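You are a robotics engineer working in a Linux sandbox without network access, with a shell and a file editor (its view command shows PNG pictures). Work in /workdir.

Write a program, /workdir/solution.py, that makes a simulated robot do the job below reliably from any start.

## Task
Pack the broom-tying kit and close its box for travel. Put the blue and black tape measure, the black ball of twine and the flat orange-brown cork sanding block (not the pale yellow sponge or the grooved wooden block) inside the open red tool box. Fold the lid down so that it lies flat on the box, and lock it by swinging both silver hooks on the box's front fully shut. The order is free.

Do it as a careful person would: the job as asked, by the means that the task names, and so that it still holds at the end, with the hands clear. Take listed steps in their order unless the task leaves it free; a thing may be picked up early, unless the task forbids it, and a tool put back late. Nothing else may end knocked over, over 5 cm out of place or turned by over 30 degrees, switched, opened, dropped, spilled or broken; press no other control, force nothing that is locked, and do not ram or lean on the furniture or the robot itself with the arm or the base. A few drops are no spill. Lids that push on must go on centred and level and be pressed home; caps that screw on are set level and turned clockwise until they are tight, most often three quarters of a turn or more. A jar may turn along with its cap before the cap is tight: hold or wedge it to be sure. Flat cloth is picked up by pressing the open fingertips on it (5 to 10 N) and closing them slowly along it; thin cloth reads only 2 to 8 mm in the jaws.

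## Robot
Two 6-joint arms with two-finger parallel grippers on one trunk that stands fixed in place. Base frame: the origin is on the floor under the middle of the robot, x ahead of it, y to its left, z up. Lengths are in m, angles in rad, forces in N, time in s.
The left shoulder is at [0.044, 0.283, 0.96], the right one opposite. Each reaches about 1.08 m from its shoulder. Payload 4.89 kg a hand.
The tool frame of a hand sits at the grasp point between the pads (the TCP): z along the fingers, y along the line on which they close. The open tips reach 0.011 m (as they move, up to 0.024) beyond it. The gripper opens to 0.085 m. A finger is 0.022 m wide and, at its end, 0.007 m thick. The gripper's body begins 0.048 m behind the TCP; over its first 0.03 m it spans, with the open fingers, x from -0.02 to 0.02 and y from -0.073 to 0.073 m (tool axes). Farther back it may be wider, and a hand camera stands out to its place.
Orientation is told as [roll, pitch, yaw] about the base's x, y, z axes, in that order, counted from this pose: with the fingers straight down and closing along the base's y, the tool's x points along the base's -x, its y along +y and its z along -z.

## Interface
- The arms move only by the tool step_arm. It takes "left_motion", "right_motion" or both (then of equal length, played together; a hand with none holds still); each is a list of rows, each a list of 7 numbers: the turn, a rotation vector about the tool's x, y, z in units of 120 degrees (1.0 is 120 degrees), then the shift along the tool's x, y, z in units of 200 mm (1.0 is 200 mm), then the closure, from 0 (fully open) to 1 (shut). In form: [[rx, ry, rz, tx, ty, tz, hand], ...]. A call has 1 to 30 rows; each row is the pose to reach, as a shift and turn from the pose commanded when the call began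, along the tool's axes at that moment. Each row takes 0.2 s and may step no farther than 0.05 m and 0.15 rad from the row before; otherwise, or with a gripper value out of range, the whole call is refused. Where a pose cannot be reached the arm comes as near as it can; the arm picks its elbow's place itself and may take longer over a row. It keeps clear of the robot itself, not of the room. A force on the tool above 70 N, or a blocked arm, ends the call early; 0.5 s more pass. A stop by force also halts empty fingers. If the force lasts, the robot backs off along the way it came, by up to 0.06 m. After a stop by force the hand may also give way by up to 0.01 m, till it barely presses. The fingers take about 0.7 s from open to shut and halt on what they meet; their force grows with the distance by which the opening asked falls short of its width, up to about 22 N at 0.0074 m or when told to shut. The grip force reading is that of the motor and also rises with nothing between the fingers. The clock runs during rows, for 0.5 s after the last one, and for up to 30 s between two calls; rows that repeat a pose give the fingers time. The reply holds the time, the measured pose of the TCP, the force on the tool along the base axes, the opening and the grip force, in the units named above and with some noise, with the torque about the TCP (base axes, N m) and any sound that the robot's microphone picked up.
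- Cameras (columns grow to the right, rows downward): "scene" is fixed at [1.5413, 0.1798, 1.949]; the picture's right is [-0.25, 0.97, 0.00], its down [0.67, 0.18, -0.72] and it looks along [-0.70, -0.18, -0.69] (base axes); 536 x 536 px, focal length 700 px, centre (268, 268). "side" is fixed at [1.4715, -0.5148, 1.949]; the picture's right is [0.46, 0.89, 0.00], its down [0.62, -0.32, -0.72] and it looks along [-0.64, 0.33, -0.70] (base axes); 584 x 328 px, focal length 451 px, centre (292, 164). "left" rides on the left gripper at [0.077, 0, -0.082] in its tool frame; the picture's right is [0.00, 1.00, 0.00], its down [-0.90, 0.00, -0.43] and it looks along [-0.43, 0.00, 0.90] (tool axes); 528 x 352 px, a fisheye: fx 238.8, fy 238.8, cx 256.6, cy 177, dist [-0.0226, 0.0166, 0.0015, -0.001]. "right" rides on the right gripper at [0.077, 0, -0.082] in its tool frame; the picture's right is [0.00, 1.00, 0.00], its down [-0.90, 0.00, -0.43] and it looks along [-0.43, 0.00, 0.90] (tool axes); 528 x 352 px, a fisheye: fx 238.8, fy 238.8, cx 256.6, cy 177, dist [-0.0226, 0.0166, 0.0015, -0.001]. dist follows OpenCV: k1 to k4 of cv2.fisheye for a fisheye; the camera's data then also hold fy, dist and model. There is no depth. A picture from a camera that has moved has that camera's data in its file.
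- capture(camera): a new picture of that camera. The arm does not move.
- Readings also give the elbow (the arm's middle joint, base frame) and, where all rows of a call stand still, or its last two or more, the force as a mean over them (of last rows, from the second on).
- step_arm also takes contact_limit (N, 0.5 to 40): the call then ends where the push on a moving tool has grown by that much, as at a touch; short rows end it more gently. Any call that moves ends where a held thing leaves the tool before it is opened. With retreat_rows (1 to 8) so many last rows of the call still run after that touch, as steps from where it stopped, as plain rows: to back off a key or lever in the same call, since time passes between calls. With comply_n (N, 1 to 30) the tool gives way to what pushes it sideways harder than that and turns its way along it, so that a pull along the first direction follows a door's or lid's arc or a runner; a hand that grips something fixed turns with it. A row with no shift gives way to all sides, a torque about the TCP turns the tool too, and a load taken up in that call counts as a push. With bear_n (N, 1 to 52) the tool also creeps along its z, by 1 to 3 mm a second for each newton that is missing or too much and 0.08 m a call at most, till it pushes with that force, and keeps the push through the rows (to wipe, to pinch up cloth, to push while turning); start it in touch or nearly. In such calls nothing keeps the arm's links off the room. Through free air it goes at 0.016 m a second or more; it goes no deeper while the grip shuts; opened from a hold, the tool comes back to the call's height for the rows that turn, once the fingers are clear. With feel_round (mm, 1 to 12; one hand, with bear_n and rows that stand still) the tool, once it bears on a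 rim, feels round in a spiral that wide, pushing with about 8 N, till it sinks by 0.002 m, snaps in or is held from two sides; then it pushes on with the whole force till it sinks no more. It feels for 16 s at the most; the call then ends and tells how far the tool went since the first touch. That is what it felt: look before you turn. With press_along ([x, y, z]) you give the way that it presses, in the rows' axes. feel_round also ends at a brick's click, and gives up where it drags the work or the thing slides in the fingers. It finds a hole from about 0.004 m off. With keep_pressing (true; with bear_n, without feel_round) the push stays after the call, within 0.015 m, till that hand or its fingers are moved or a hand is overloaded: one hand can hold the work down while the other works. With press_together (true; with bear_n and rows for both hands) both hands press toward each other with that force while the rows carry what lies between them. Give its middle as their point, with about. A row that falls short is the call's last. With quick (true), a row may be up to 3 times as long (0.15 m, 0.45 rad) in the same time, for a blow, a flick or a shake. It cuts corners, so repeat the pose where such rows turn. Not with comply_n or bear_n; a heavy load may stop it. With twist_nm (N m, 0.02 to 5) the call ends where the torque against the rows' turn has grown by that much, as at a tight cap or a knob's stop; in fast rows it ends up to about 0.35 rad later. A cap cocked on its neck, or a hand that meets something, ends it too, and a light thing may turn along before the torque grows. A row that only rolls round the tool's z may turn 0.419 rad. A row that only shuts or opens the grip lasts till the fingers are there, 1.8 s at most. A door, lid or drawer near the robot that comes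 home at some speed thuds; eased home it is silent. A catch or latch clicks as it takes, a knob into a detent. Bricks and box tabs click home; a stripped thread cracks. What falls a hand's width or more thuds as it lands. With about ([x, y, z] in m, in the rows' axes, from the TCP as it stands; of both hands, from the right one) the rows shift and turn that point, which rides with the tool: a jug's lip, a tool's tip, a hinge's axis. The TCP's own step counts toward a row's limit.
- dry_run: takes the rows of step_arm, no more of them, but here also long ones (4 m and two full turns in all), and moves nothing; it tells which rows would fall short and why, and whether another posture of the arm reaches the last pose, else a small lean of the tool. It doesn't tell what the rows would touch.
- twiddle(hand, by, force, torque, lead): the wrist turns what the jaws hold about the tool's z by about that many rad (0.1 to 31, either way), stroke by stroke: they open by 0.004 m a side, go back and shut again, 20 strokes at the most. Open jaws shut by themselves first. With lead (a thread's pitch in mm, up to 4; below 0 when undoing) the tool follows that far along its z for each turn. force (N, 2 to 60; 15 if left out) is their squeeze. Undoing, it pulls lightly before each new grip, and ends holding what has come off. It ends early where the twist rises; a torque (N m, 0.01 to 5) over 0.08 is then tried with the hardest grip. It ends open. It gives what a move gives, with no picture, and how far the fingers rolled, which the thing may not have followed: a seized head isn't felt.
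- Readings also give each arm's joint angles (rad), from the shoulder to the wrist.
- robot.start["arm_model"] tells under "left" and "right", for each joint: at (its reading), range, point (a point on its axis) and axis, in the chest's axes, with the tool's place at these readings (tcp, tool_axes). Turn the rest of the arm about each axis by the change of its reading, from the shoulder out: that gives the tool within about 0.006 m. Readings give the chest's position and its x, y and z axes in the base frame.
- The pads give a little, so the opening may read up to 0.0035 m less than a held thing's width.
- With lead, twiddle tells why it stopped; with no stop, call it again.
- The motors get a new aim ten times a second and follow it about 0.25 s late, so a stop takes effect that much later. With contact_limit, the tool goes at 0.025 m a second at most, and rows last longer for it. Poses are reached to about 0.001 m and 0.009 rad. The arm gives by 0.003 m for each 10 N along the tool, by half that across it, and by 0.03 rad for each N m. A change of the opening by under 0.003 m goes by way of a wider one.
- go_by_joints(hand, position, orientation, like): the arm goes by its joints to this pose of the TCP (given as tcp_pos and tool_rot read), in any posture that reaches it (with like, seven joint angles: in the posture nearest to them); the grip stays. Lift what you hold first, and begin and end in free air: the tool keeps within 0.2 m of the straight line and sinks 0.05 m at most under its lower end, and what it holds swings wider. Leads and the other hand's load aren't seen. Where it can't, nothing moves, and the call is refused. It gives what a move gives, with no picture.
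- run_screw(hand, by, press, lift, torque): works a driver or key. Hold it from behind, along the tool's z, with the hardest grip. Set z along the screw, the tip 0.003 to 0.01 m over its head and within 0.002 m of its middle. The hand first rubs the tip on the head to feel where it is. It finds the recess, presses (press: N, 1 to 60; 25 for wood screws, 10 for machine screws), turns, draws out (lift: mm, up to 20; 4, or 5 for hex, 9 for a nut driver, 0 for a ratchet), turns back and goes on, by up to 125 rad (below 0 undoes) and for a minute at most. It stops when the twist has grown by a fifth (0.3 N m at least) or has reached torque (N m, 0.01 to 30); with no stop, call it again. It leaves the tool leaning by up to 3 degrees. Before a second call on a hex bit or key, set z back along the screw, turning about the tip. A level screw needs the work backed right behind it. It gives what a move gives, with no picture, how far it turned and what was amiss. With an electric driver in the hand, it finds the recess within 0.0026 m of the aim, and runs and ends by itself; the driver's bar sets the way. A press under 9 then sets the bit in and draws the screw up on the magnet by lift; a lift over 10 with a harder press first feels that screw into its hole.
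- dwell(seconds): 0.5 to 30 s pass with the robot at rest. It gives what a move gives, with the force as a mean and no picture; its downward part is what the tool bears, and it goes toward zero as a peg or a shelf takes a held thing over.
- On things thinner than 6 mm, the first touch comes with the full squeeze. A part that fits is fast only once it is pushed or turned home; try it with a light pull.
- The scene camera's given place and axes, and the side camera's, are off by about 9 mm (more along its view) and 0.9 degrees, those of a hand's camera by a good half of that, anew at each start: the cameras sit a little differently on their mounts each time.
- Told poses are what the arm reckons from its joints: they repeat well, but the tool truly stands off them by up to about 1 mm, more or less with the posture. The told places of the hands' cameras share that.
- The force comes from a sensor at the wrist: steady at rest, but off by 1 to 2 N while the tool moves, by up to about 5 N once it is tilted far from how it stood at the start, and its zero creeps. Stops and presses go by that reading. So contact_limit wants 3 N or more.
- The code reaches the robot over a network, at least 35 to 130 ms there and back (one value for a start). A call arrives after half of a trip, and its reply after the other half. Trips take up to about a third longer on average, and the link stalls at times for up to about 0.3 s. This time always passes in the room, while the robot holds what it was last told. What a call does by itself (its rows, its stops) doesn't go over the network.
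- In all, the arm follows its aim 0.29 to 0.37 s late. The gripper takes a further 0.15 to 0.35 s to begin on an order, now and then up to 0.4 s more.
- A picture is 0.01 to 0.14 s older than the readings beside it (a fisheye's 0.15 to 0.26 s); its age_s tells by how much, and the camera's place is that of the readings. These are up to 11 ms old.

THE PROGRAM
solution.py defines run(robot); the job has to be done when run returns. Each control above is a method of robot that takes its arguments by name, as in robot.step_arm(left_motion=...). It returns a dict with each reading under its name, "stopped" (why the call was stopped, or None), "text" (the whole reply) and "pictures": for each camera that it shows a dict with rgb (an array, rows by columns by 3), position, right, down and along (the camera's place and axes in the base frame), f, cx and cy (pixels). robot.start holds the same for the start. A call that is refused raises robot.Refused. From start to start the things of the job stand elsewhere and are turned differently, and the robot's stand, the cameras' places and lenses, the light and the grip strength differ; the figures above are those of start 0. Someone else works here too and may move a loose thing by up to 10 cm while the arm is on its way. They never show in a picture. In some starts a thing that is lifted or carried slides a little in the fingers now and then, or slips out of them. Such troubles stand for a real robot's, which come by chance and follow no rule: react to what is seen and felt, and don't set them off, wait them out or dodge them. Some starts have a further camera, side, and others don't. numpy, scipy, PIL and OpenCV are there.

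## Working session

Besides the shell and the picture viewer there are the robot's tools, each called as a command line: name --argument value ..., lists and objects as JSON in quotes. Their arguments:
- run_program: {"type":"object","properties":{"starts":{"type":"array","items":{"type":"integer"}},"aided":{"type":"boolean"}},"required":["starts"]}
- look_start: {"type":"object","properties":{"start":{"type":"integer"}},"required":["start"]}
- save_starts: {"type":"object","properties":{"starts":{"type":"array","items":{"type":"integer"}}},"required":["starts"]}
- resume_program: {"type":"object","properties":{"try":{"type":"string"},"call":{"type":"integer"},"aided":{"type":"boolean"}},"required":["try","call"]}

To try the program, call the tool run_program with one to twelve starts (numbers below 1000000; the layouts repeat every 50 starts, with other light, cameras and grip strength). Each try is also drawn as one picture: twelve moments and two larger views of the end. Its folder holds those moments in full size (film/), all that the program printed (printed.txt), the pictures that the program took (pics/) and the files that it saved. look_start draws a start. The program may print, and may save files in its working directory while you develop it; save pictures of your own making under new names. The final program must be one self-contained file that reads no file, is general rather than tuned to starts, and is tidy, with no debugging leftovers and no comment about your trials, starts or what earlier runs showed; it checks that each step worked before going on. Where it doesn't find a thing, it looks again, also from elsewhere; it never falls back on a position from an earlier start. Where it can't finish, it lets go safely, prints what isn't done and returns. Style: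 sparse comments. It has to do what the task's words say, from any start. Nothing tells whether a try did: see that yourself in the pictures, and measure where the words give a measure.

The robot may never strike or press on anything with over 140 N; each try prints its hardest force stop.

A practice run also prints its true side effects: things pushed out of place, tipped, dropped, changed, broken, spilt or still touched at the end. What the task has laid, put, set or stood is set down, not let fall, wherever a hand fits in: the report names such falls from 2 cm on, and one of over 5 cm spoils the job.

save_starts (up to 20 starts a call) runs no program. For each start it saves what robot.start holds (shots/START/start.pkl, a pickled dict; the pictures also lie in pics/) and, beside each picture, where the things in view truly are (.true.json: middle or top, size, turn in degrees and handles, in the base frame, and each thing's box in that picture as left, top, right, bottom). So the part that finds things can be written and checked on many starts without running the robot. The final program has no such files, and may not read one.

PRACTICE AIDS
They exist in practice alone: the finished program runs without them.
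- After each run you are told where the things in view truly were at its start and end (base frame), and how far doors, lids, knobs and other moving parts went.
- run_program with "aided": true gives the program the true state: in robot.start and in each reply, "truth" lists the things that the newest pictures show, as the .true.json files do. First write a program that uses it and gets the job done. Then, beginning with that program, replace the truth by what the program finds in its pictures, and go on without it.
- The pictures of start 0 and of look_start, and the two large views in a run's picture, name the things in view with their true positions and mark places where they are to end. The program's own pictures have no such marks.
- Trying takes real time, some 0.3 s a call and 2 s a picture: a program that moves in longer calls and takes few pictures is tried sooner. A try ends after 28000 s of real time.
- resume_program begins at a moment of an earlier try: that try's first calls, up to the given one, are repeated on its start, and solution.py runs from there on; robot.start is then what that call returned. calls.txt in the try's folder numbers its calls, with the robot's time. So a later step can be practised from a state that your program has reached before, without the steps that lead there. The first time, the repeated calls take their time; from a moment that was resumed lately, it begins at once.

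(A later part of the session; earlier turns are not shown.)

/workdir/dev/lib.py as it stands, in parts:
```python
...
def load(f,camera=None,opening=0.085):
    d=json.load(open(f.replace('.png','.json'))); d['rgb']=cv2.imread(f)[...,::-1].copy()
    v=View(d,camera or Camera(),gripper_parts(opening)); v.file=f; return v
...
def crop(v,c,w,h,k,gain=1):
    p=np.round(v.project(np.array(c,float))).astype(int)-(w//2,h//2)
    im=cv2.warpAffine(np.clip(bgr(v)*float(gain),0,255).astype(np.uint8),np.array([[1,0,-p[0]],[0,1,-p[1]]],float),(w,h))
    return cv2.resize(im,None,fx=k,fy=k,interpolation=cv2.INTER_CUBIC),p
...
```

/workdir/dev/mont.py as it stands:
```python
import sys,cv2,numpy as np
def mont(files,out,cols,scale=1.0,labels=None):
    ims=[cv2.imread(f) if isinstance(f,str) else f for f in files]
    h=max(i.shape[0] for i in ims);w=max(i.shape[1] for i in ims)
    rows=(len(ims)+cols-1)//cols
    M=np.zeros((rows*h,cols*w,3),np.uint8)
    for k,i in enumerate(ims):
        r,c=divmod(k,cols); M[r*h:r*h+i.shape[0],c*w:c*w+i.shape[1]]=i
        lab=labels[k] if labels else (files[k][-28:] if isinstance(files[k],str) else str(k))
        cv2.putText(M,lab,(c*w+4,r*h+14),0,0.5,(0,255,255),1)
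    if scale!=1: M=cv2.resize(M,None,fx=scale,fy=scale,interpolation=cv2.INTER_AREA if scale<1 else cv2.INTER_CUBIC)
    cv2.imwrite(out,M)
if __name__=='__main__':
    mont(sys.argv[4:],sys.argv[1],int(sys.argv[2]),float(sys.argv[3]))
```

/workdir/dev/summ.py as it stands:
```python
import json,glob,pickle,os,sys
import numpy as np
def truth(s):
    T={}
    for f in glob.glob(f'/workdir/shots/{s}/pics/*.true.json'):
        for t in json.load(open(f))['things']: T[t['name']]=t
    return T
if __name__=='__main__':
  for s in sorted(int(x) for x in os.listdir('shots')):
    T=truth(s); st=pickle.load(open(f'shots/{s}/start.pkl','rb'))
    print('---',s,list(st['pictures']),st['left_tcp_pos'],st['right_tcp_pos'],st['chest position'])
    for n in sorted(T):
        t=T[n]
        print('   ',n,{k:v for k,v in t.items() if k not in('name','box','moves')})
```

View /workdir/runs/029_start40/film.png

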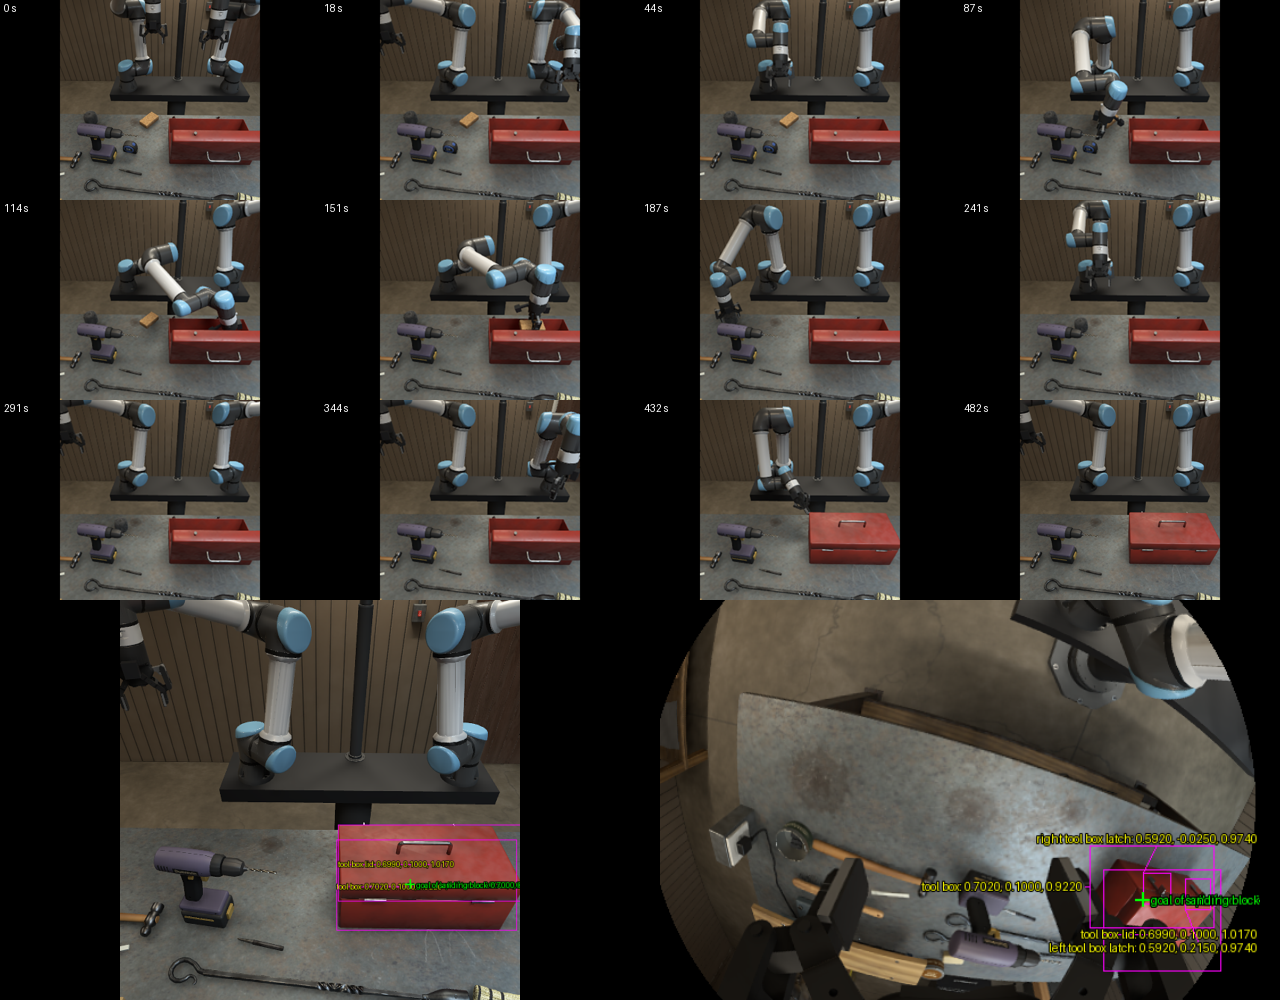

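View /workdir/runs/029_start49/film.png

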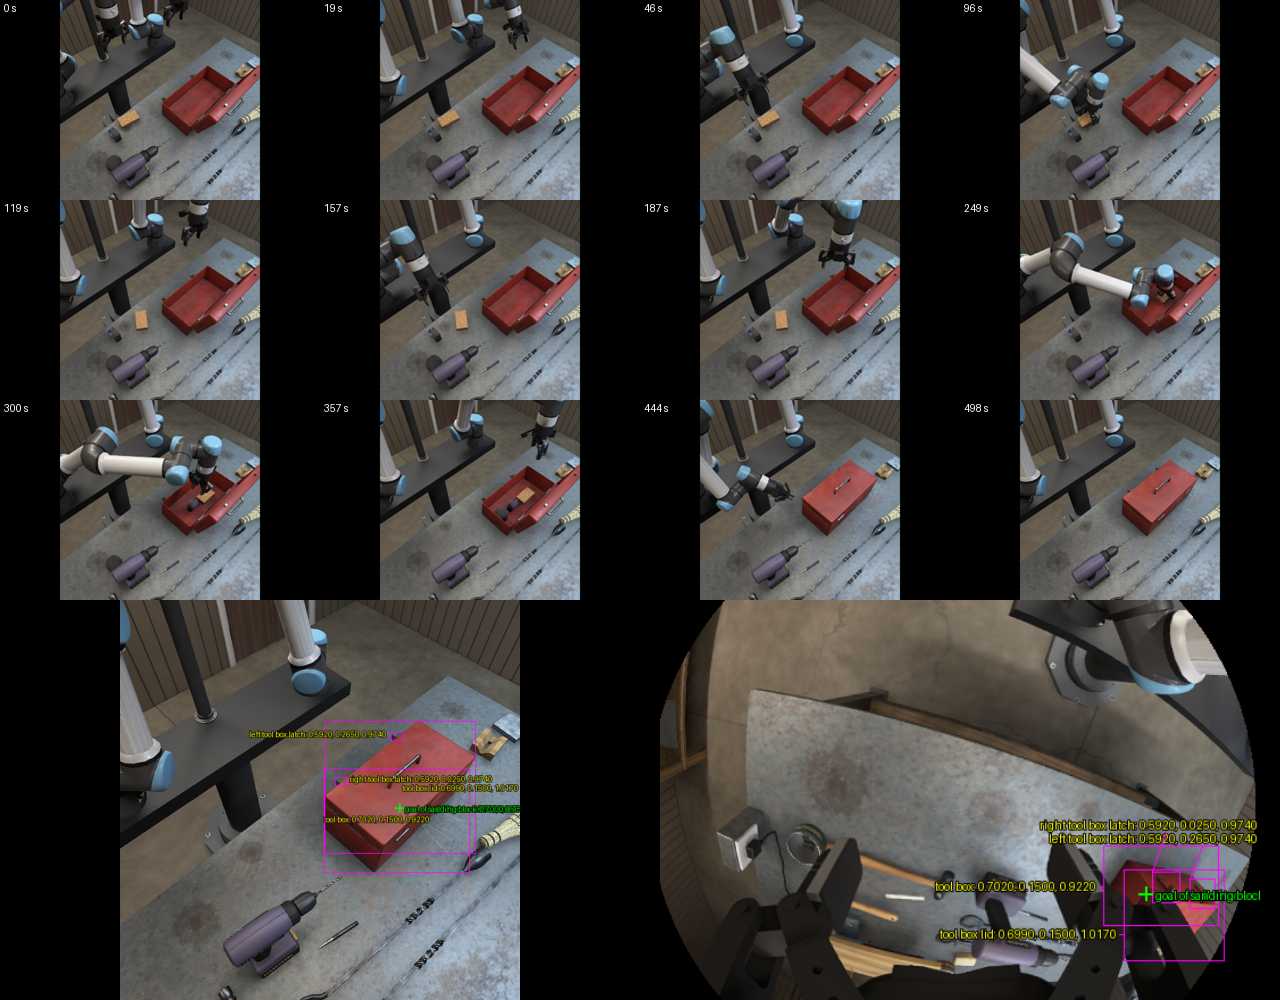

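```bash
cd /workdir && md5sum solution.py && for s in 40 41 42 43 44 45 46 47 48 49; do echo "== $s"; cat runs/029_start$s/printed.txt; done; ls runs/029_start40; grep -n -i -E "thud|left the tool|slip|sound|drop" runs/029_start4*/calls.txt | cut -c1-260 | head -40
```

```text
0beb846ccd3d0a8a22566cc64ad7466b  solution.py
== 40
Setback: the ball of twine slipped out of the fingers
Done: packed, closed and locked.
== 41
Done: packed, closed and locked.
== 42
Done: packed, closed and locked.
== 43
Done: packed, closed and locked.
== 44
Done: packed, closed and locked.
== 45
Setback: the tape measure is not where it was
Done: packed, closed and locked.
== 46
Setback: the sanding block is not where it was
Done: packed, closed and locked.
== 47
Done: packed, closed and locked.
== 48
Setback: the ball of twine is not where it was
Done: packed, closed and locked.
== 49
Setback: the sanding block slipped out of the fingers
Done: packed, closed and locked.
calls.txt
film
film.png
pics
printed.txt
solution.py
```

View /workdir/runs/029_start48/film.png

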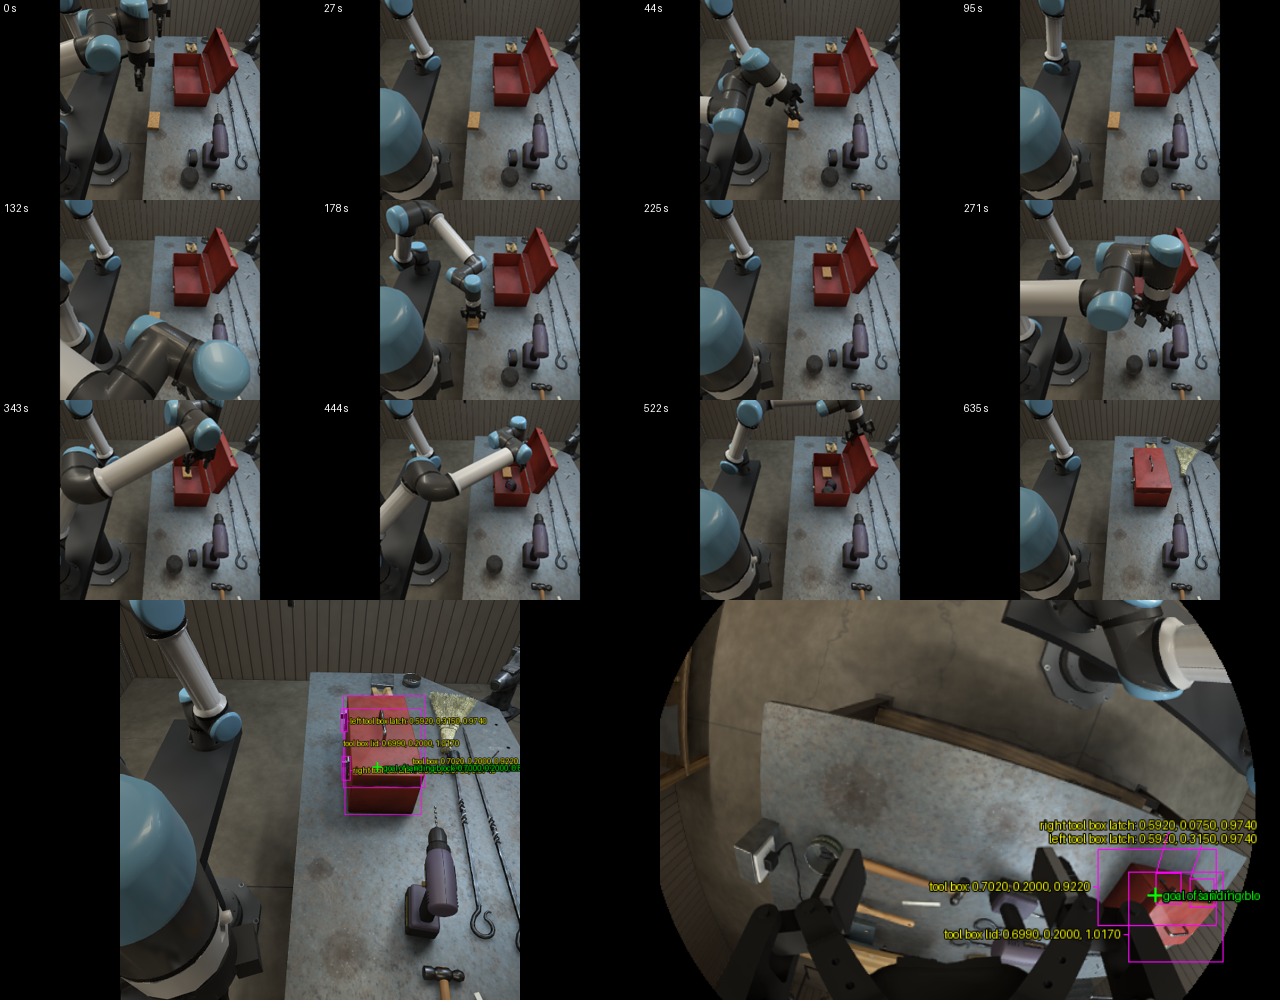

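View /workdir/runs/029_start45/film.png

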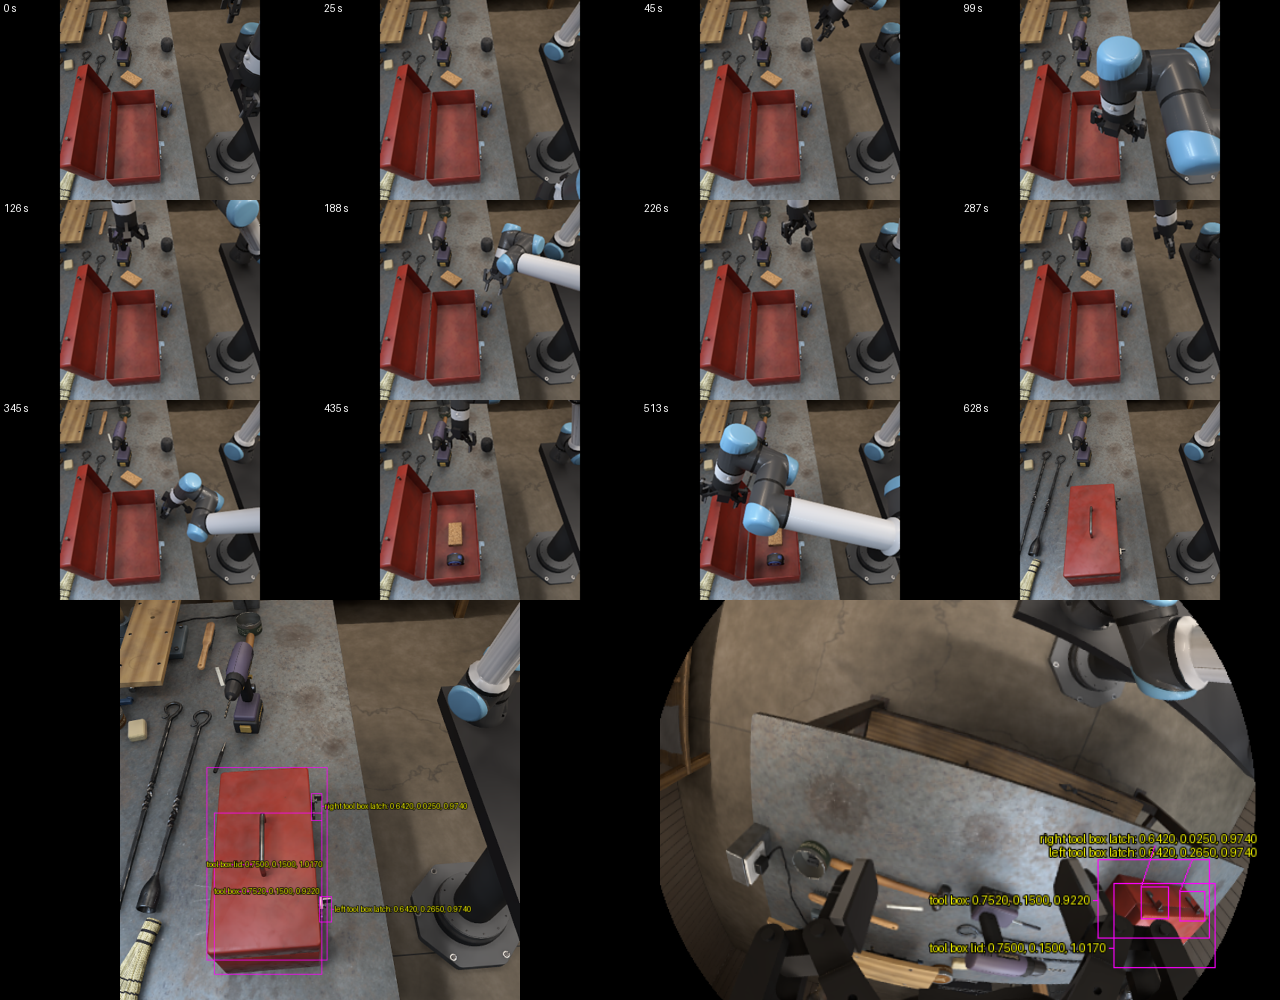

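```bash
cd /workdir && head -5 runs/029_start48/calls.txt | cut -c1-300; for s in 40 41 42 43 44 45 46 47 48 49; do echo "== $s"; grep -i -E "stop|touch|refus" runs/029_start$s/calls.txt | cut -c1-170 | head -24; done | head -150; cmp solution.py runs/029_start48/solution.py && echo same; grep -n -E "open\(|import |truth|\.save|imwrite" solution.py
```

```text
1 5.6 s step_arm
2 7.5 s step_arm
3 9.8 s step_arm
4 9.9 s capture
5 12.7 s step_arm
== 40
== 41
== 42
== 43
== 44
== 45
== 46
== 47
== 48
== 49
same
6:import copy
7:import functools
8:import heapq
9:import itertools
11:import cv2
12:import numpy as np
13:from scipy.ndimage import grey_closing
14:from scipy.optimize import least_squares, minimize
15:from scipy.spatial import ConvexHull
16:from scipy.spatial.transform import Rotation
```

```bash
cd /workdir && ls runs/029_start45/film runs/029_start46/film && python - <<'E'
from PIL import Image
import glob
fs=sorted(glob.glob('runs/029_start45/film/*'))
print([ (f.split('/')[-1], Image.open(f).size) for f in fs])
ims=[Image.open(f).convert('RGB') for f in fs[:9]]
W,H=ims[0].size
cx,cy=int(W*(167-60)/200),int(H*108/200)
r=int(W*0.11)
out=Image.new('RGB',(3*360,3*360))
for i,im in enumerate(ims):
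    out.paste(im.crop((cx-r,cy-r,cx+r,cy+r)).resize((360,360),Image.LANCZOS),((i%3)*360,(i//3)*360))
out.save('view/tape45_frames.png')
E
grep -n "not where it was" solution.py
```

```text
runs/029_start45/film:
00_0s.png
01_25s.png
02_45s.png
03_99s.png
04_126s.png
05_188s.png
06_226s.png
07_287s.png
08_345s.png
09_435s.png
10_513s.png
11_628s.png

runs/029_start46/film:
00_0s.png
01_19s.png
02_44s.png
03_90s.png
04_113s.png
05_150s.png
06_178s.png
07_229s.png
08_275s.png
09_325s.png
10_405s.png
11_456s.png
[('00_0s.png', (640, 400)), ('01_25s.png', (640, 400)), ('02_45s.png', (640, 400)), ('03_99s.png', (640, 400)), ('04_126s.png', (640, 400)), ('05_188s.png', (640, 400)), ('06_226s.png', (640, 400)), ('07_287s.png', (640, 400)), ('08_345s.png', (640, 400)), ('09_435s.png', (640, 400)), ('10_513s.png', (640, 400)), ('11_628s.png', (640, 400))]
1250:            raise Setback('the box is not where it was')
1327:                raise Setback(f'the {name} is not where it was')
1338:            trouble = f'the {thing.name} is not where it was'
```

View /workdir/runs/029_start46/film.png

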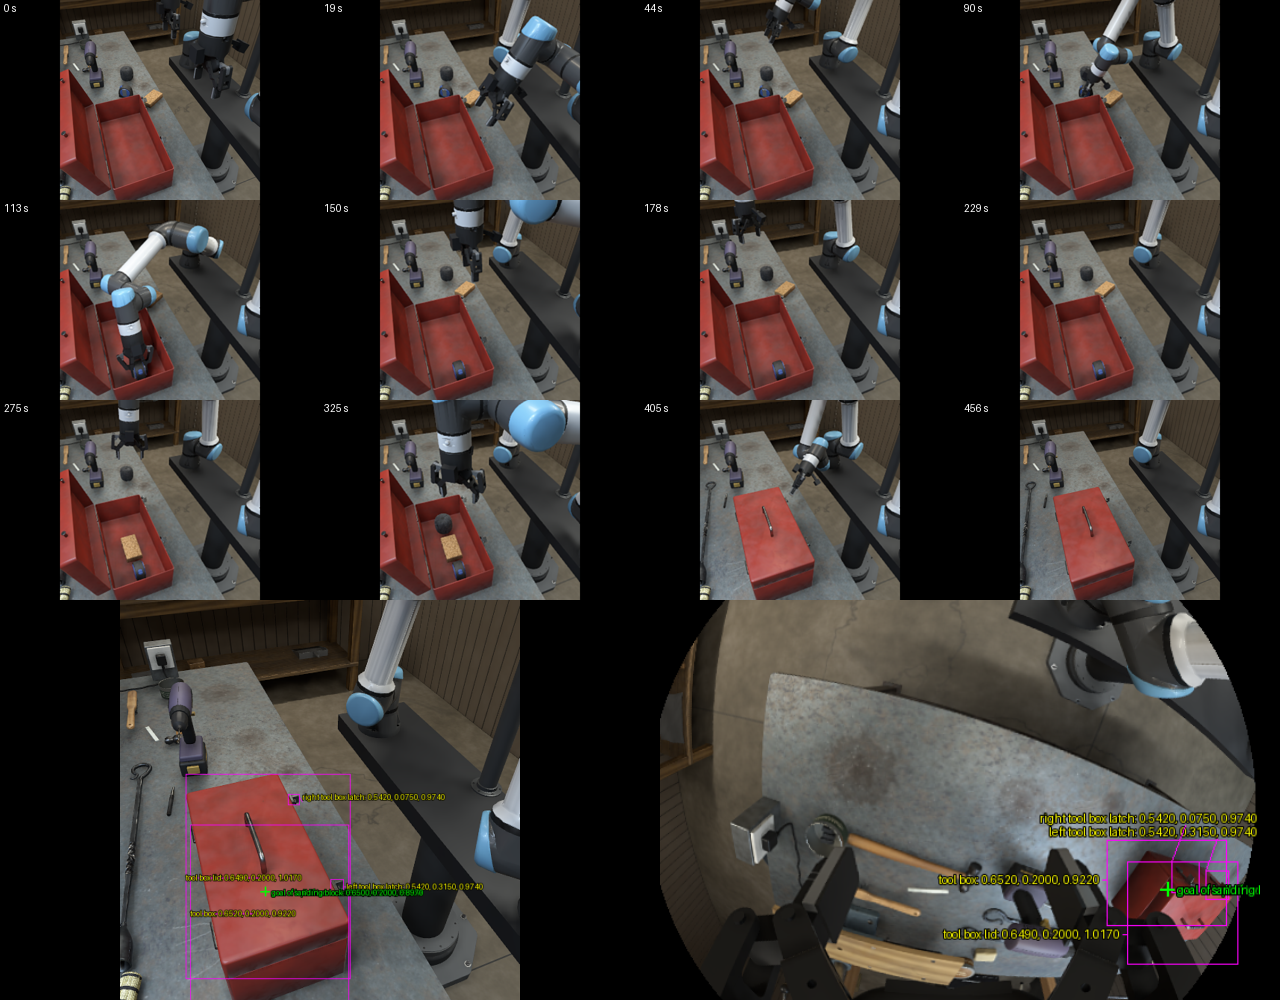

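```bash
cd /workdir && python - <<'E'
from PIL import Image
import glob
fs=sorted(glob.glob('runs/029_start45/film/*'))
ims=[Image.open(f).convert('RGB') for f in fs[:9]]
cx,cy,r=334,216,45
out=Image.new('RGB',(3*330,3*330))
for i,im in enumerate(ims):
    out.paste(im.crop((cx-r,cy-r,cx+r,cy+r)).resize((330,330),Image.LANCZOS),((i%3)*330,(i//3)*330))
out.save('view/tape45_frames.png')
E
sed -n 1300,1350p solution.py
```

```text
        def further_cost(hand, grasp):
            kind = hand.name, round(grasp.width, 2), grasp.tilt
            if kind not in costs:
                costs[kind] = self.best_place(hand, grasp)[0]
            return costs[kind] + 1.5 * sum(likeness(grasp.pose, pose) for pose in self.shunned)

        _, hand, grasp = plan_pick(hands, self.things[name], Obstacles(self.solids(name)), further_cost)
        if grasp is None:
            raise NoRoom(f'no room for the {name}')
        return hand, grasp

    def hover(self, name):
        """Brings a hand over the thing, until a picture from there agrees with the plan."""
        hands = self.hands
        for _ in range(4):
            hand, grasp = self.plan(name, hands)
            hands = hand, self.other(hand)
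            self.park(self.other(hand))
            hand.set_opening(grasp.opening)
            try:
                self.travel(hand, grasp.way_out[-1])
            except Setback:
                self.shunned.append(grasp.pose)
                raise
            thing = grasp.thing
            views = self.close_up(hand, thing)
            if self.gone(thing, views, 0.38):
                raise Setback(f'the {name} is not where it was')
            seen = fit_thing(name, thing.form, thing.views + views, thing.spot) if views else thing
            if apart(seen, thing) < 0.004:
                break
            self.note(seen)
        return hand, grasp

    def grip(self, hand, grasp):
        thing, trouble = grasp.thing, None
        hand.move(grasp.way_out[-2::-1], step=0.005, contact_limit=5)
        if self.gone(thing, self.close_up(hand, thing, 0.25), 0.22):
            trouble = f'the {thing.name} is not where it was'
        elif np.linalg.norm(hand.pose[0] - grasp.pose[0]) > 0.006:
            self.shunned.append(grasp.pose)
            trouble = f'the fingers met something on their way to the {thing.name}'
        else:
            self.handled.add(thing.name)
            hand.set_opening(grasp.width - SQUEEZE)
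            if not self.holds(hand, grasp) or hand.opening > grasp.width + 0.006:
                self.shunned.append(grasp.pose)
                hand.set_opening(grasp.opening)
                trouble = f'the fingers did not close on the {thing.name}'
        if trouble:
            self.withdraw(hand, grasp.way_out)
```

View /workdir/view/tape45_frames.png

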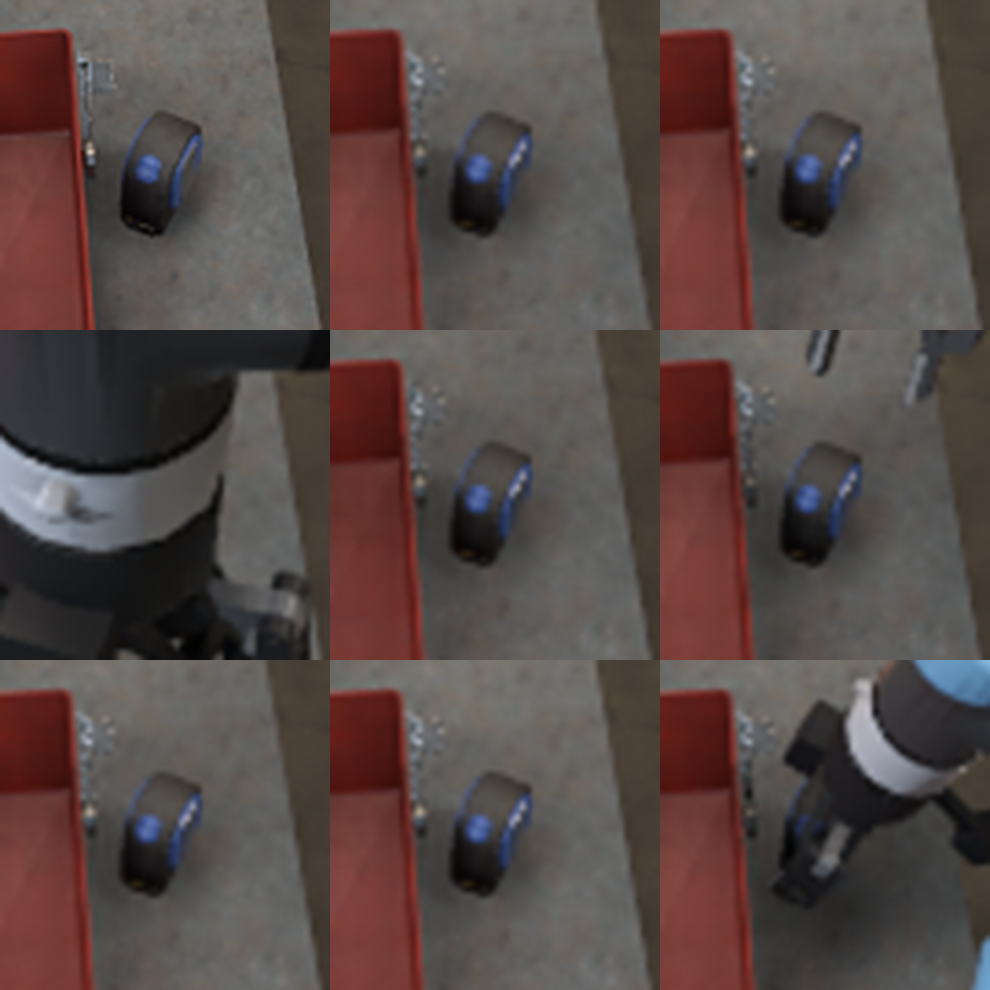

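```bash
cd /workdir && ls runs/029_start45/pics | tr '\n' ' ' | cut -c1-2500; echo; cat runs/029_start45/calls.txt | awk '{printf "%s:%s:%s  ", $1,$2,substr($4,1,4)}' | cut -c1-3000; echo; ls dev; cat runs/029_start45/pics/$(ls runs/029_start45/pics | grep json | sed -n 6p)
```

```text
000_left.json 000_left.png 000_right.json 000_right.png 000_scene.json 000_scene.png 000_side.json 000_side.png 006_left.json 006_left.png 008_left.json 008_left.png 011_left.json 011_left.png 013_left.json 013_left.png 016_left.json 016_left.png 021_right.json 021_right.png 024_right.json 024_right.png 028_right.json 028_right.png 031_right.json 031_right.png 033_right.json 033_right.png 039_left.json 039_left.png 042_left.json 042_left.png 044_left.json 044_left.png 047_left.json 047_left.png 052_right.json 052_right.png 056_right.json 056_right.png 058_right.json 058_right.png 061_right.json 061_right.png 063_right.json 063_right.png 070_left.json 070_left.png 073_left.json 073_left.png 079_left.json 079_left.png 082_left.json 082_left.png 084_left.json 084_left.png 086_left.json 086_left.png 089_left.json 089_left.png 093_right.json 093_right.png 096_right.json 096_right.png 099_right.json 099_right.png 102_right.json 102_right.png 104_right.json 104_right.png 109_left.json 109_left.png 111_left.json 111_left.png 114_left.json 114_left.png 116_left.json 116_left.png 121_right.json 121_right.png 124_right.json 124_right.png 126_right.json 126_right.png 129_right.json 129_right.png 131_right.json 131_right.png 137_left.json 137_left.png 141_left.json 141_left.png 145_left.json 145_left.png 152_left.json 152_left.png 159_right.json 159_right.png 161_right.json 161_right.png 165_right.json 165_right.png 172_right.json 172_right.png 177_right.json 177_right.png 179_right.json 179_right.png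 183_right.json 183_right.png 190_right.json 190_right.png 195_left.json 195_left.png 197_left.json 197_left.png 200_left.json 200_left.png 214_left.json 214_left.png 216_left.json 216_left.png 219_left.json 219_left.png 232_right.json 232_right.png 242_right.json 242_right.png 

1:5.6:step  2:7.9:step  3:10.9:step  4:11.0:capt  5:13.8:step  6:13.9:capt  7:18.5:step  8:18.6:capt  9:22.8:step  10:22.9:capt  11:25.5:step  12:25.6:capt  13:28.4:step  14:33.9:step  15:36.1:step  16:36.2:capt  17:39.2:step  18:39.3:capt  19:44.8:step  20:46.0:step  21:46.1:capt  22:51.3:step  23:51.4:capt  24:54.2:step  25:54.3:capt  26:85.9:step  27:91.5:step  28:93.3:step  29:93.4:capt  30:99.0:step  31:99.1:capt  32:103.1:step  33:103.2:capt  34:107.7:step  35:107.9:capt  36:111.8:step  37:117.4:step  38:120.0:step  39:120.1:capt  40:125.7:step  41:126.8:step  42:126.9:capt  43:131.3:step  44:131.4:capt  45:135.8:step  46:135.9:capt  47:138.9:step  48:139.0:capt  49:164.6:step  50:166.7:step  51:172.3:step  52:177.1:step  53:177.2:capt  54:183.6:step  55:184.7:step  56:184.8:capt  57:188.2:step  58:190.2:step  59:195.8:step  60:197.7:step  61:197.8:capt  62:200.6:step  63:200.8:capt  64:205.3:step  65:205.4:capt  66:209.6:step  67:209.7:capt  68:212.3:step  69:212.4:capt  70:215.2:step  71:220.7:step  72:222.9:step  73:223.0:capt  74:226.0:step  75:226.1:capt  76:231.7:step  77:233.0:step  78:233.2:capt  79:238.3:step  80:238.4:capt  81:241.2:step  82:241.3:capt  83:254.2:step  84:259.8:step  85:261.6:step  86:261.6:capt  87:266.8:step  88:266.9:capt  89:270.7:step  90:270.8:capt  91:275.1:step  92:275.2:capt  93:279.0:step  94:284.6:step  95:286.9:step  96:287.0:capt  97:292.6:step  98:294.6:step  99:294.7:capt  100:299.0:step  101:299.1:capt  102:303.5:step  103:303.6:capt  104:307.6:step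  105:307.7:capt  106:326.4:step  107:327.9:step  108:333.5:step  109:336.7:step  110:336.8:capt  111:343.1:step  112:344.7:step  113:344.8:capt  114:347.0:step  115:352.5:step  116:354.5:step  117:354.6:capt  118:360.2:step  119:361.8:step  120:366.1:step  121:368.0:step  122:371.2:step  123:371.3:capt  124:377.1:step  125:378.7:step  126:380.2:step  127:385.8:step  128:387.8:step  129:387.9:capt  130:394.4:step  131:394.5:capt  132:396.7:step  133:402.4:step  134:404.8:step  135:404.9:capt  136:410.5:step  137:412.0:step  138:416.5:step  139:418.5:step  140:421.7:step  141:421.9:capt  142:429.5:step  143:435.2:step  144:440.2:step  145:440.2:capt  146:446.1:step  147:446.2:capt  148:448.4:step  149:453.9:step  150:455.9:step  151:456.1:capt  152:461.7:step  153:463.3:step  154:467.6:step  155:469.5:step  156:472.5:step  157:472.6:capt  158:478.2:step  159:480.8:step  160:486.4:step  161:486.4:capt  162:490.6:step  163:490.7:capt  164:496.3:step  165:499.9:step  166:500.0:capt  167:504.4:step  168:510.0:step  169:512.8:step  170:516.1:step  171:520.1:step  172:523.9:step  173:526.0:step  174:530.0:step  175:531.7:step  176:537.3:step  177:541.3:step  178:541.4:capt  179:545.6:step  180:545.7:capt  181:551.3:step  182:555.1:step  183:555.2:capt  184:561.0:step  185:562.7:step  186:565.3:step  187:570.9:step  188:574.8:step  189:576.6:step  190:579.6:step  191:584.9:step  192:587.7:step  193:590.3:step  194:592.8:step  195:592.9:capt  196:595.8:step  197:5

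70_job_old.py
a.txt
b.txt
base.py
cal
cal004.pkl
drop.py
drops.py
e1.py
ed.py
exp.py
final.sh
force.py
kin.py
lay.py
lib.py
mk.sh
mont.py
solution_011.py
solution_022.py
src_018
src_021
src_027
stats.py
summ.py
t1.py
t10.py
t11.py
t12.py
t13.py
t14.py
t15.py
t16.py
t17.py
t18.py
t19.py
t2.py
t20.py
t21.py
t21.txt
t22.py
t23.py
t24.py
t25.py
t26.py
t27.py
t27b.py
t28.py
t29.py
t3.py
t30.py
t31.py
t32.py
t33.py
t34.py
t35.py
t36.py
t37.py
t38.py
t4.py
t5.py
t6.py
t7.py
t8.py
t9.py
t_cal.py
tr.sh
{"position": [0.5101, 0.1551, 1.2816], "right": [-0.8381, 0.5455, -0.0009], "down": [0.4922, 0.757, 0.4296], "along": [0.235, 0.3597, -0.903], "f": 238.8, "cx": 256.6, "cy": 177.0, "fy": 238.8, "dist": [-0.0226, 0.0166, 0.0015, -0.001], "model": "fisheye", "age_s": 0.205}
```

```bash
cd /workdir && sed -n 1120,1300p solution.py
```

```text
    return 1 + (np.linalg.norm(turn_between(a[1], b[1])) < 0.3)


def lid_pose(box, degrees, side, depth=0.019, gap=0.0):
    """The open fingers astride the lid's front wall: one pushes it from behind (side 1) or bears its rim (side -1)."""
    lean = np.radians(np.interp(degrees, (5, 50, 62, 105), (55, 40, 38, 27)))
    axes = spin(Y, -lean) @ tool_axes(0, 0, np.pi / 2)
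    edge = swung_lid(vec(-LID_LENGTH, 0, LID_DEPTH * (side > 0)), np.radians(degrees))
    across = side * (MAX_OPENING / 2 - gap) * vec(np.cos(lean), 0, np.sin(lean))
    return box.out(edge + (depth - 0.011) * axes[:, 2] - across), box.axes @ axes


def hook_pose(box, pivot, slope, degrees, back=0.0):
    """The shut fingers behind the tab of a hook that stands at that angle."""
    tip = pivot + spin(X, np.radians(degrees)) @ vec(-0.01, -0.019, 0.05)
    axes = spin(X, np.radians(min(degrees, 45))) @ tool_axes(0, slope - np.pi / 2, 0)
    return box.out(tip - (0.024 + back) * axes[:, 2]), box.axes @ axes


class Job:
    def __init__(self, robot):
        self.hands = self.right, self.left = Hand(robot, 'right'), Hand(robot, 'left')
        self.setbacks, self.chance = [], np.random.default_rng(0)
        self.bench = self.box = self.drill = None
        self.lid_angle, self.spare_room = LID_OPEN, 0.0
        self.things, self.expected, self.unconfirmed, self.shunned = {}, {}, [], []
        self.handled, self.packed, self.locked = set(), set(), set()

    # ------------------------------------------------------------ getting about

    def fixtures(self):
        return box_solids(self.box, self.lid_angle) + drill_solids(self.drill) if self.box else []

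    def solids(self, without=None):
        return self.fixtures() + [thing.solid for name, thing in self.things.items() if name != without]

    def other(self, hand):
        return self.left if hand is self.right else self.right

    def travel(self, hand, pose):
        obstacles = Obstacles(self.solids() + arm_solids(self.other(hand)))
        goal, body = hand.chain.inverse(pose), body_of(hand.opening, hand.load)
        floor = self.bench + 0.06 if self.box else 1.07
        route = None if goal is None else find_route(hand, goal, body, obstacles, floor)
        if route is None:
            raise Setback(f'no free way for the {hand.name} hand')
        if not hand.move(route + [pose], step=0.045 if hand.load is None else 0.03, turn=0.14):
            raise Setback(f'the {hand.name} hand was stopped on its way')

    def park(self, hand):
        pose = viewpoint(*PARKED[hand.name])
        if np.linalg.norm(hand.pose[0] - pose[0]) > 0.02:
            self.travel(hand, pose)

    def can_follow(self, hand, way):
        joints, obstacles = hand.chain.follow(way), Obstacles(self.solids())
        return joints and all(arm_clearance(obstacles, hand, q) > 0.01
                              and hand.chain.links(q)[1][:, 2].min() > self.bench + 0.08 for q in joints)

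    # ------------------------------------------------------------ looking

    def pictures(self, hand, poses):
        self.park(self.other(hand))
        if hand.opening < 0.08:
            hand.set_opening(MAX_OPENING)
        views = []
        for pose in poses:
            inward = unit((hand.chain.points[0] - pose[0]) * (1, 1, 0))
            nearer = (shifted(pose, step * inward) for step in np.arange(0, 0.2, 0.02))
            pose = next((near for near in nearer if hand.chain.inverse(near) is not None), pose)
            try:
                self.travel(hand, pose)
            except Setback as setback:
                print('Missed a viewpoint:', setback)
            views.append(hand.look())
        return views

    def survey(self):
        views, score = [], 0.0
        for viewpoints, scatter in ((VIEWPOINTS, 0), (FURTHER_VIEWPOINTS, vec(0.04, 0.04, 0, 0.08, 0.25))):
            for hand in (self.left, self.right):
                points = [point + scatter * self.chance.uniform(-1, 1, 5) for point in viewpoints[hand.name]]
                views += self.pictures(hand, [viewpoint(*point) for point in points])
            if self.bench is None:
                height, agreeing = calibrate(views, [hand.camera for hand in self.hands])
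                if agreeing < 100:
                    continue
                self.bench = height
            box, score, lid_angle = max(((*find_box(views, self.bench, angle), angle) for angle in (LID_OPEN, 0)),
                                        key=lambda found: found[1])
            if score < 0.15:
                continue
            self.box, self.lid_angle, self.drill = box, lid_angle, find_drill(views, self.bench) or self.drill
            if lid_angle == 0 or self.find_things(views + (self.look_at_box() if self.handled else [])):
                return
        if score < 0.15:
            raise Setback('the tool box was not found')

    def belied(self, thing):
        return any(other.name == thing.name and np.linalg.norm(other.centre - thing.centre) < 0.006
                   for other in self.unconfirmed)

    def credence(self, thing):
        score = thing.score - thing.form.tipped * (0.04 if thing.name in self.handled else 0.12)
        if thing.name in self.expected and not self.belied(thing):
            score += 0.15 - 0.25 * ramp(np.linalg.norm(thing.centre - self.expected[thing.name]), 0.12, 0.6)
        return score

    def find_things(self, views):
        """A thing that was set down in the box counts as packed unless it is clearly seen elsewhere."""
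        obstacles = Obstacles(self.fixtures())
        for name, places in likely_places(views, self.bench, obstacles).items():
            found = sorted(sightings(name, places, views, self.box, obstacles),
                           key=lambda thing: 0.15 * self.belied(thing) - self.credence(thing))
            leaves = found and name in self.packed and not inside(self.box, found[0].centre)
            if found and self.credence(found[0]) > (0.58 if leaves else 0.44):
                self.note(found[0])
            elif name not in self.packed:
                self.things.pop(name, None)
        return all(name in self.things and self.things[name].score > 0.5 for name in self.unpacked())

    def note(self, thing):
        self.things[thing.name], self.expected[thing.name] = thing, thing.centre
        (self.packed.add if inside(self.box, thing.centre) else self.packed.discard)(thing.name)

    def check_box(self, views, lid_angles):
        stages = (5, 0.008), (1.5, 0.002)
        box, score, lid_angle = max(((*fit(views, box_bodies(angle), self.box, stages, pull=200), angle)
                                     for angle in lid_angles), key=lambda found: found[1])
        if score < (0.12 if len(views) > 1 else 0.07) or np.linalg.norm(box.place - self.box.place) > 0.015:
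            raise Setback('the box is not where it was')
        return box, lid_angle

    def look_at_box(self):
        poses = [viewpoint(*point) for point in BOX_VIEWPOINTS]
        views = self.pictures(self.left, [(self.box.out(place), self.box.axes @ axes) for place, axes in poses])
        self.box, self.lid_angle = self.check_box(views, (LID_OPEN, 0))
        return views

    def close_up(self, hand, thing, share=0.55):
        return clear_views([hand.look()], Obstacles(self.solids(thing.name)), thing.spot.place, share)

    def gone(self, thing, views, least_score):
        """Whether the pictures belie the thing's place. A place that is found again after that is believed."""
        if not views or self.belied(thing):
            return False
        seen = fit_thing(thing.name, thing.form, views, thing.spot)
        if seen.score > least_score and np.linalg.norm(seen.centre - thing.centre) < 0.017:
            return False
        self.unconfirmed.append(thing)
        return True

    # ------------------------------------------------------------ packing

    def pick_cost(self, name, solids):
        return plan_pick(self.hands, self.things[name], Obstacles(solids))[0]

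    def next_thing(self, names):
        """The thing that the others hinder least; of equals, the one that is hardest to get at."""
        def hindrance(name):
            among, alone = (min(self.pick_cost(name, solids), 20) for solids in (self.solids(name), self.fixtures()))
            return among - 1.2 * alone + 50 * (among == 20)
        return min(names, key=hindrance) if len(names) > 1 else names[0]

    def unpacked(self):
        return [name for name in FORMS if name not in self.packed]

    def packed_from_left(self):
        return sorted(self.packed, key=lambda name: -self.things[name].centre[1])

    def best_place(self, hand, grasp):
        name = grasp.thing.name
        done = self.packed_from_left()
        done = done[:done.index(name)] if name in done else done
        keep_free = sum(ROOM_NEEDED[other] + self.spare_room for other in FORMS if other not in done + [name])
        return plan_place(hand, grasp, self.box, Obstacles(self.solids(name)), keep_free, self.shunned)

    def plan(self, name, hands):
        costs = {}

        def further_cost(hand, grasp):
```

```bash
cd /workdir && python - <<'E'
from PIL import Image, ImageDraw
import json
names=['006_left','008_left','011_left','013_left','016_left','021_right','070_left','073_left','137_left']
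out=Image.new('RGB',(3*528,3*352))
for i,n in enumerate(names):
    im=Image.open(f'runs/029_start45/pics/{n}.png').convert('RGB')
    ImageDraw.Draw(im).text((5,5),n,fill=(255,255,0))
    out.paste(im,((i%3)*528,(i//3)*352))
    print(n,json.load(open(f'runs/029_start45/pics/{n}.json'))['position'])
out.save('view/pics45.png')
E
cat dev/lib.py | head -80; cat dev/t38.py | head -60
```

```text
006_left [0.4742, 0.1493, 1.3016]
008_left [0.5101, 0.1551, 1.2816]
011_left [0.4431, 0.2992, 1.1687]
013_left [0.5097, 0.4651, 1.2816]
016_left [0.437, 0.5432, 1.3011]
021_right [0.4706, -0.1001, 1.2815]
070_left [0.5656, -0.0331, 1.0951]
073_left [0.5938, -0.0004, 1.011]
137_left [0.4703, 0.0733, 1.0238]
import glob,json,os,sys,pickle,time
import numpy as np,cv2
sys.path.insert(0,'/workdir/dev')
from mont import mont
from summ import truth
for _f in sorted(glob.glob('/workdir/src/[0-8]*.py')): exec(compile(open(_f).read(),_f,'exec'))
def load(f,camera=None,opening=0.085):
    d=json.load(open(f.replace('.png','.json'))); d['rgb']=cv2.imread(f)[...,::-1].copy()
    v=View(d,camera or Camera(),gripper_parts(opening)); v.file=f; return v
def loadrun(run):
    M={h:Camera() for h in('left','right')}
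    return {h:[load(f,M[h]) for f in sorted(glob.glob(f'/workdir/runs/{run}/pics/*_{h}.png'))] for h in M},M
def bgr(v): return np.clip(v.rgb[...,::-1],0,255).astype(np.uint8).copy()
def wire(im,v,pts,col=(0,255,0),k=1,off=(0,0)):
    # pts: 8 corners from corners()
    for a in range(8):
        for b in (1,2,4):
            if a&b: continue
            line(im,v,pts[a],pts[a|b],col,k,off)
def line(im,v,a,b,col=(0,255,0),k=1,off=(0,0)):
    p=(v.project(np.linspace(a,b,12))-off+0.5)*k-0.5
    cv2.polylines(im,[np.round(p*8).astype(np.int32)],False,col,1,cv2.LINE_AA,3)
def crop(v,c,w,h,k,gain=1):
    p=np.round(v.project(np.array(c,float))).astype(int)-(w//2,h//2)
    im=cv2.warpAffine(np.clip(bgr(v)*float(gain),0,255).astype(np.uint8),np.array([[1,0,-p[0]],[0,1,-p[1]]],float),(w,h))
    return cv2.resize(im,None,fx=k,fy=k,interpolation=cv2.INTER_CUBIC),p
DRILL={0:(0.814,-0.38),1:(0.814,-0.38),5:(0.814,-0.43),14:(0.814,-0.33),19:(0.714,-0.38),22:(0.714,-0.38),26:(0.714,-0.38),29:(0.714,-0.329),32:(0.714,-0.38),38:(0.764,-0.43)}
def calrun(s,run='004'):
    V,M=loadrun(f'{run}_start{s}'); f=f'/workdir/dev/cal/{run}_{s}.pkl'
    if not os.path.exists(f):
        t=time.time(); h,n=calibrate(V['left'][1:6]+V['right'][1:6],[M['left'],M['right']])
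        print('cal',s,round(h,4),n,round(time.time()-t,1),M['left'].neutral.round(2),M['right'].neutral.round(2))
        pickle.dump((h,{k:(M[k].mount,M[k].neutral) for k in M}),open(f,'wb'))
    h,d=pickle.load(open(f,'rb'))
    for k in V:
        M[k].mount,M[k].neutral=d[k]
        for v in V[k]: v.update()
    return h,V
S4=[0,1,5,14,19,22,26,29,32,38]
def draw(im,v,pts,col=(0,255,0),k=1,off=(0,0)):
    p,n=v.outline(pts,80); p=(p-off+0.5)*k-0.5
    for q in p: cv2.circle(im,tuple(np.round(q*8).astype(int)),4,col,-1,cv2.LINE_AA,3)
def looks(run):
    """views of a run as the program saw them"""
    d=f'/workdir/runs/{run}' if os.path.exists(f'/workdir/runs/{run}') else glob.glob(f'/workdir/runs/{run}*')[0]
    L=pickle.load(open(d+'/looks.pkl','rb')); fs=[f for f in sorted(glob.glob(d+'/pics/*.png'),key=lambda f:int(os.path.basename(f).split('_')[0])) if not os.path.basename(f).startswith('000_')]
    C={h:Camera() for h in('left','right')}
    for n,o,l,m,t in L: C[n].mount,C[n].neutral=m,t
    class Lazy:
        def __init__(s): s.c={}; s.L=L; s.fs=fs
        def __len__(s): return len(L)
        def __getitem__(s,i):
            if isinstance(i,slice): return [s[k] for k in range(*i.indices(len(L)))]
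            i%=len(L)
            if i not in s.c:
                n,o,l,_,_=L[i]; f=fs[i]; assert f.endswith(n+'.png'),(f,n)
                p=json.load(open(f.replace('.png','.json'))); p['rgb']=cv2.imread(f)[...,::-1].copy()
                s.c[i]=View(p,C[n],gripper_parts(o)+([] if l is None else [l])); s.c[i].file=f
            return s.c[i]
    return Lazy()
def notes(run):
    """(index of the last look, text) for each note"""
    d=f'/workdir/runs/{run}'; out=[]; k=-1
    for l in open(d+'/trace.txt'):
        if l.startswith('# look'): k=int(l.split()[2])
        elif l.startswith('#'): out.append((k,l[2:].strip()))
    return out
def spot_in(text,z=0.8606):
    import re
    x,y,a=map(float,re.search(r'\(([-\d.]+),([-\d.]+),([-\d.]+)\)',text).groups()); return Spot(x,y,np.radians(a),z)
from t18 import *
import collections
for kind,i in (('near',8),('near',24),('near',63),('near',0),('near',36),('any',0),('any',19),('any',3)):
    s,name,f,p,yaw=pickle.load(open(f'/tmp/hem_{kind}.pkl','rb'))[i]
    hands,box,drill,things=layout(s); t=Thing(name,FORMS[name][f],Spot(p[0],p[1],yaw,0.86))
    j=Job(R(hands[0].robot.start)); j.box,j.drill,j.bench,j.things=box,drill,0.86,{name:t}; O=Obstacles(j.solids(name)); it=Obstacles([t.solid])
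    C=collections.Counter()
    for c,ch in grasp_choices(t,np.radians([50,58,66,75])):
        g=Grasp(*ch); b=body_of(g.opening); k=round(np.degrees(g.tilt))
        hs=[h for h in j.hands if h.chain.within_reach(g.pose)]
        if not hs: continue
        if it.clearance(b,g.pose)<0.001: C[k,'self']+=1; continue
        g.room=O.clearance(b,g.pose)
        if g.room<0: C[k,'room']+=1; continue
        hs=[h for h in hs if (q:=h.chain.inverse(g.pose)) is not None and arm_clearance(O,h,q)>0]
        if not hs: C[k,'arm']+=1; continue
        g.find_way_out(O)
        if not g.way_out: C[k,'way']+=1; continue
        L=vec(*g.way_out[-1][0][:2],g.pose[0][2]),g.pose[1]
        C[k,'landroom' if O.clearance(body_of(g.opening,g.load),L)<0.01 else 'ok' if any(j.can_follow(h,[g.pose,L]) for h in hs) else 'follow']+=1
    print(kind,i,name[:4],f,drill.into(p)[:2].round(3),round(np.degrees(yaw)%180),dict(sorted(C.items())))
```

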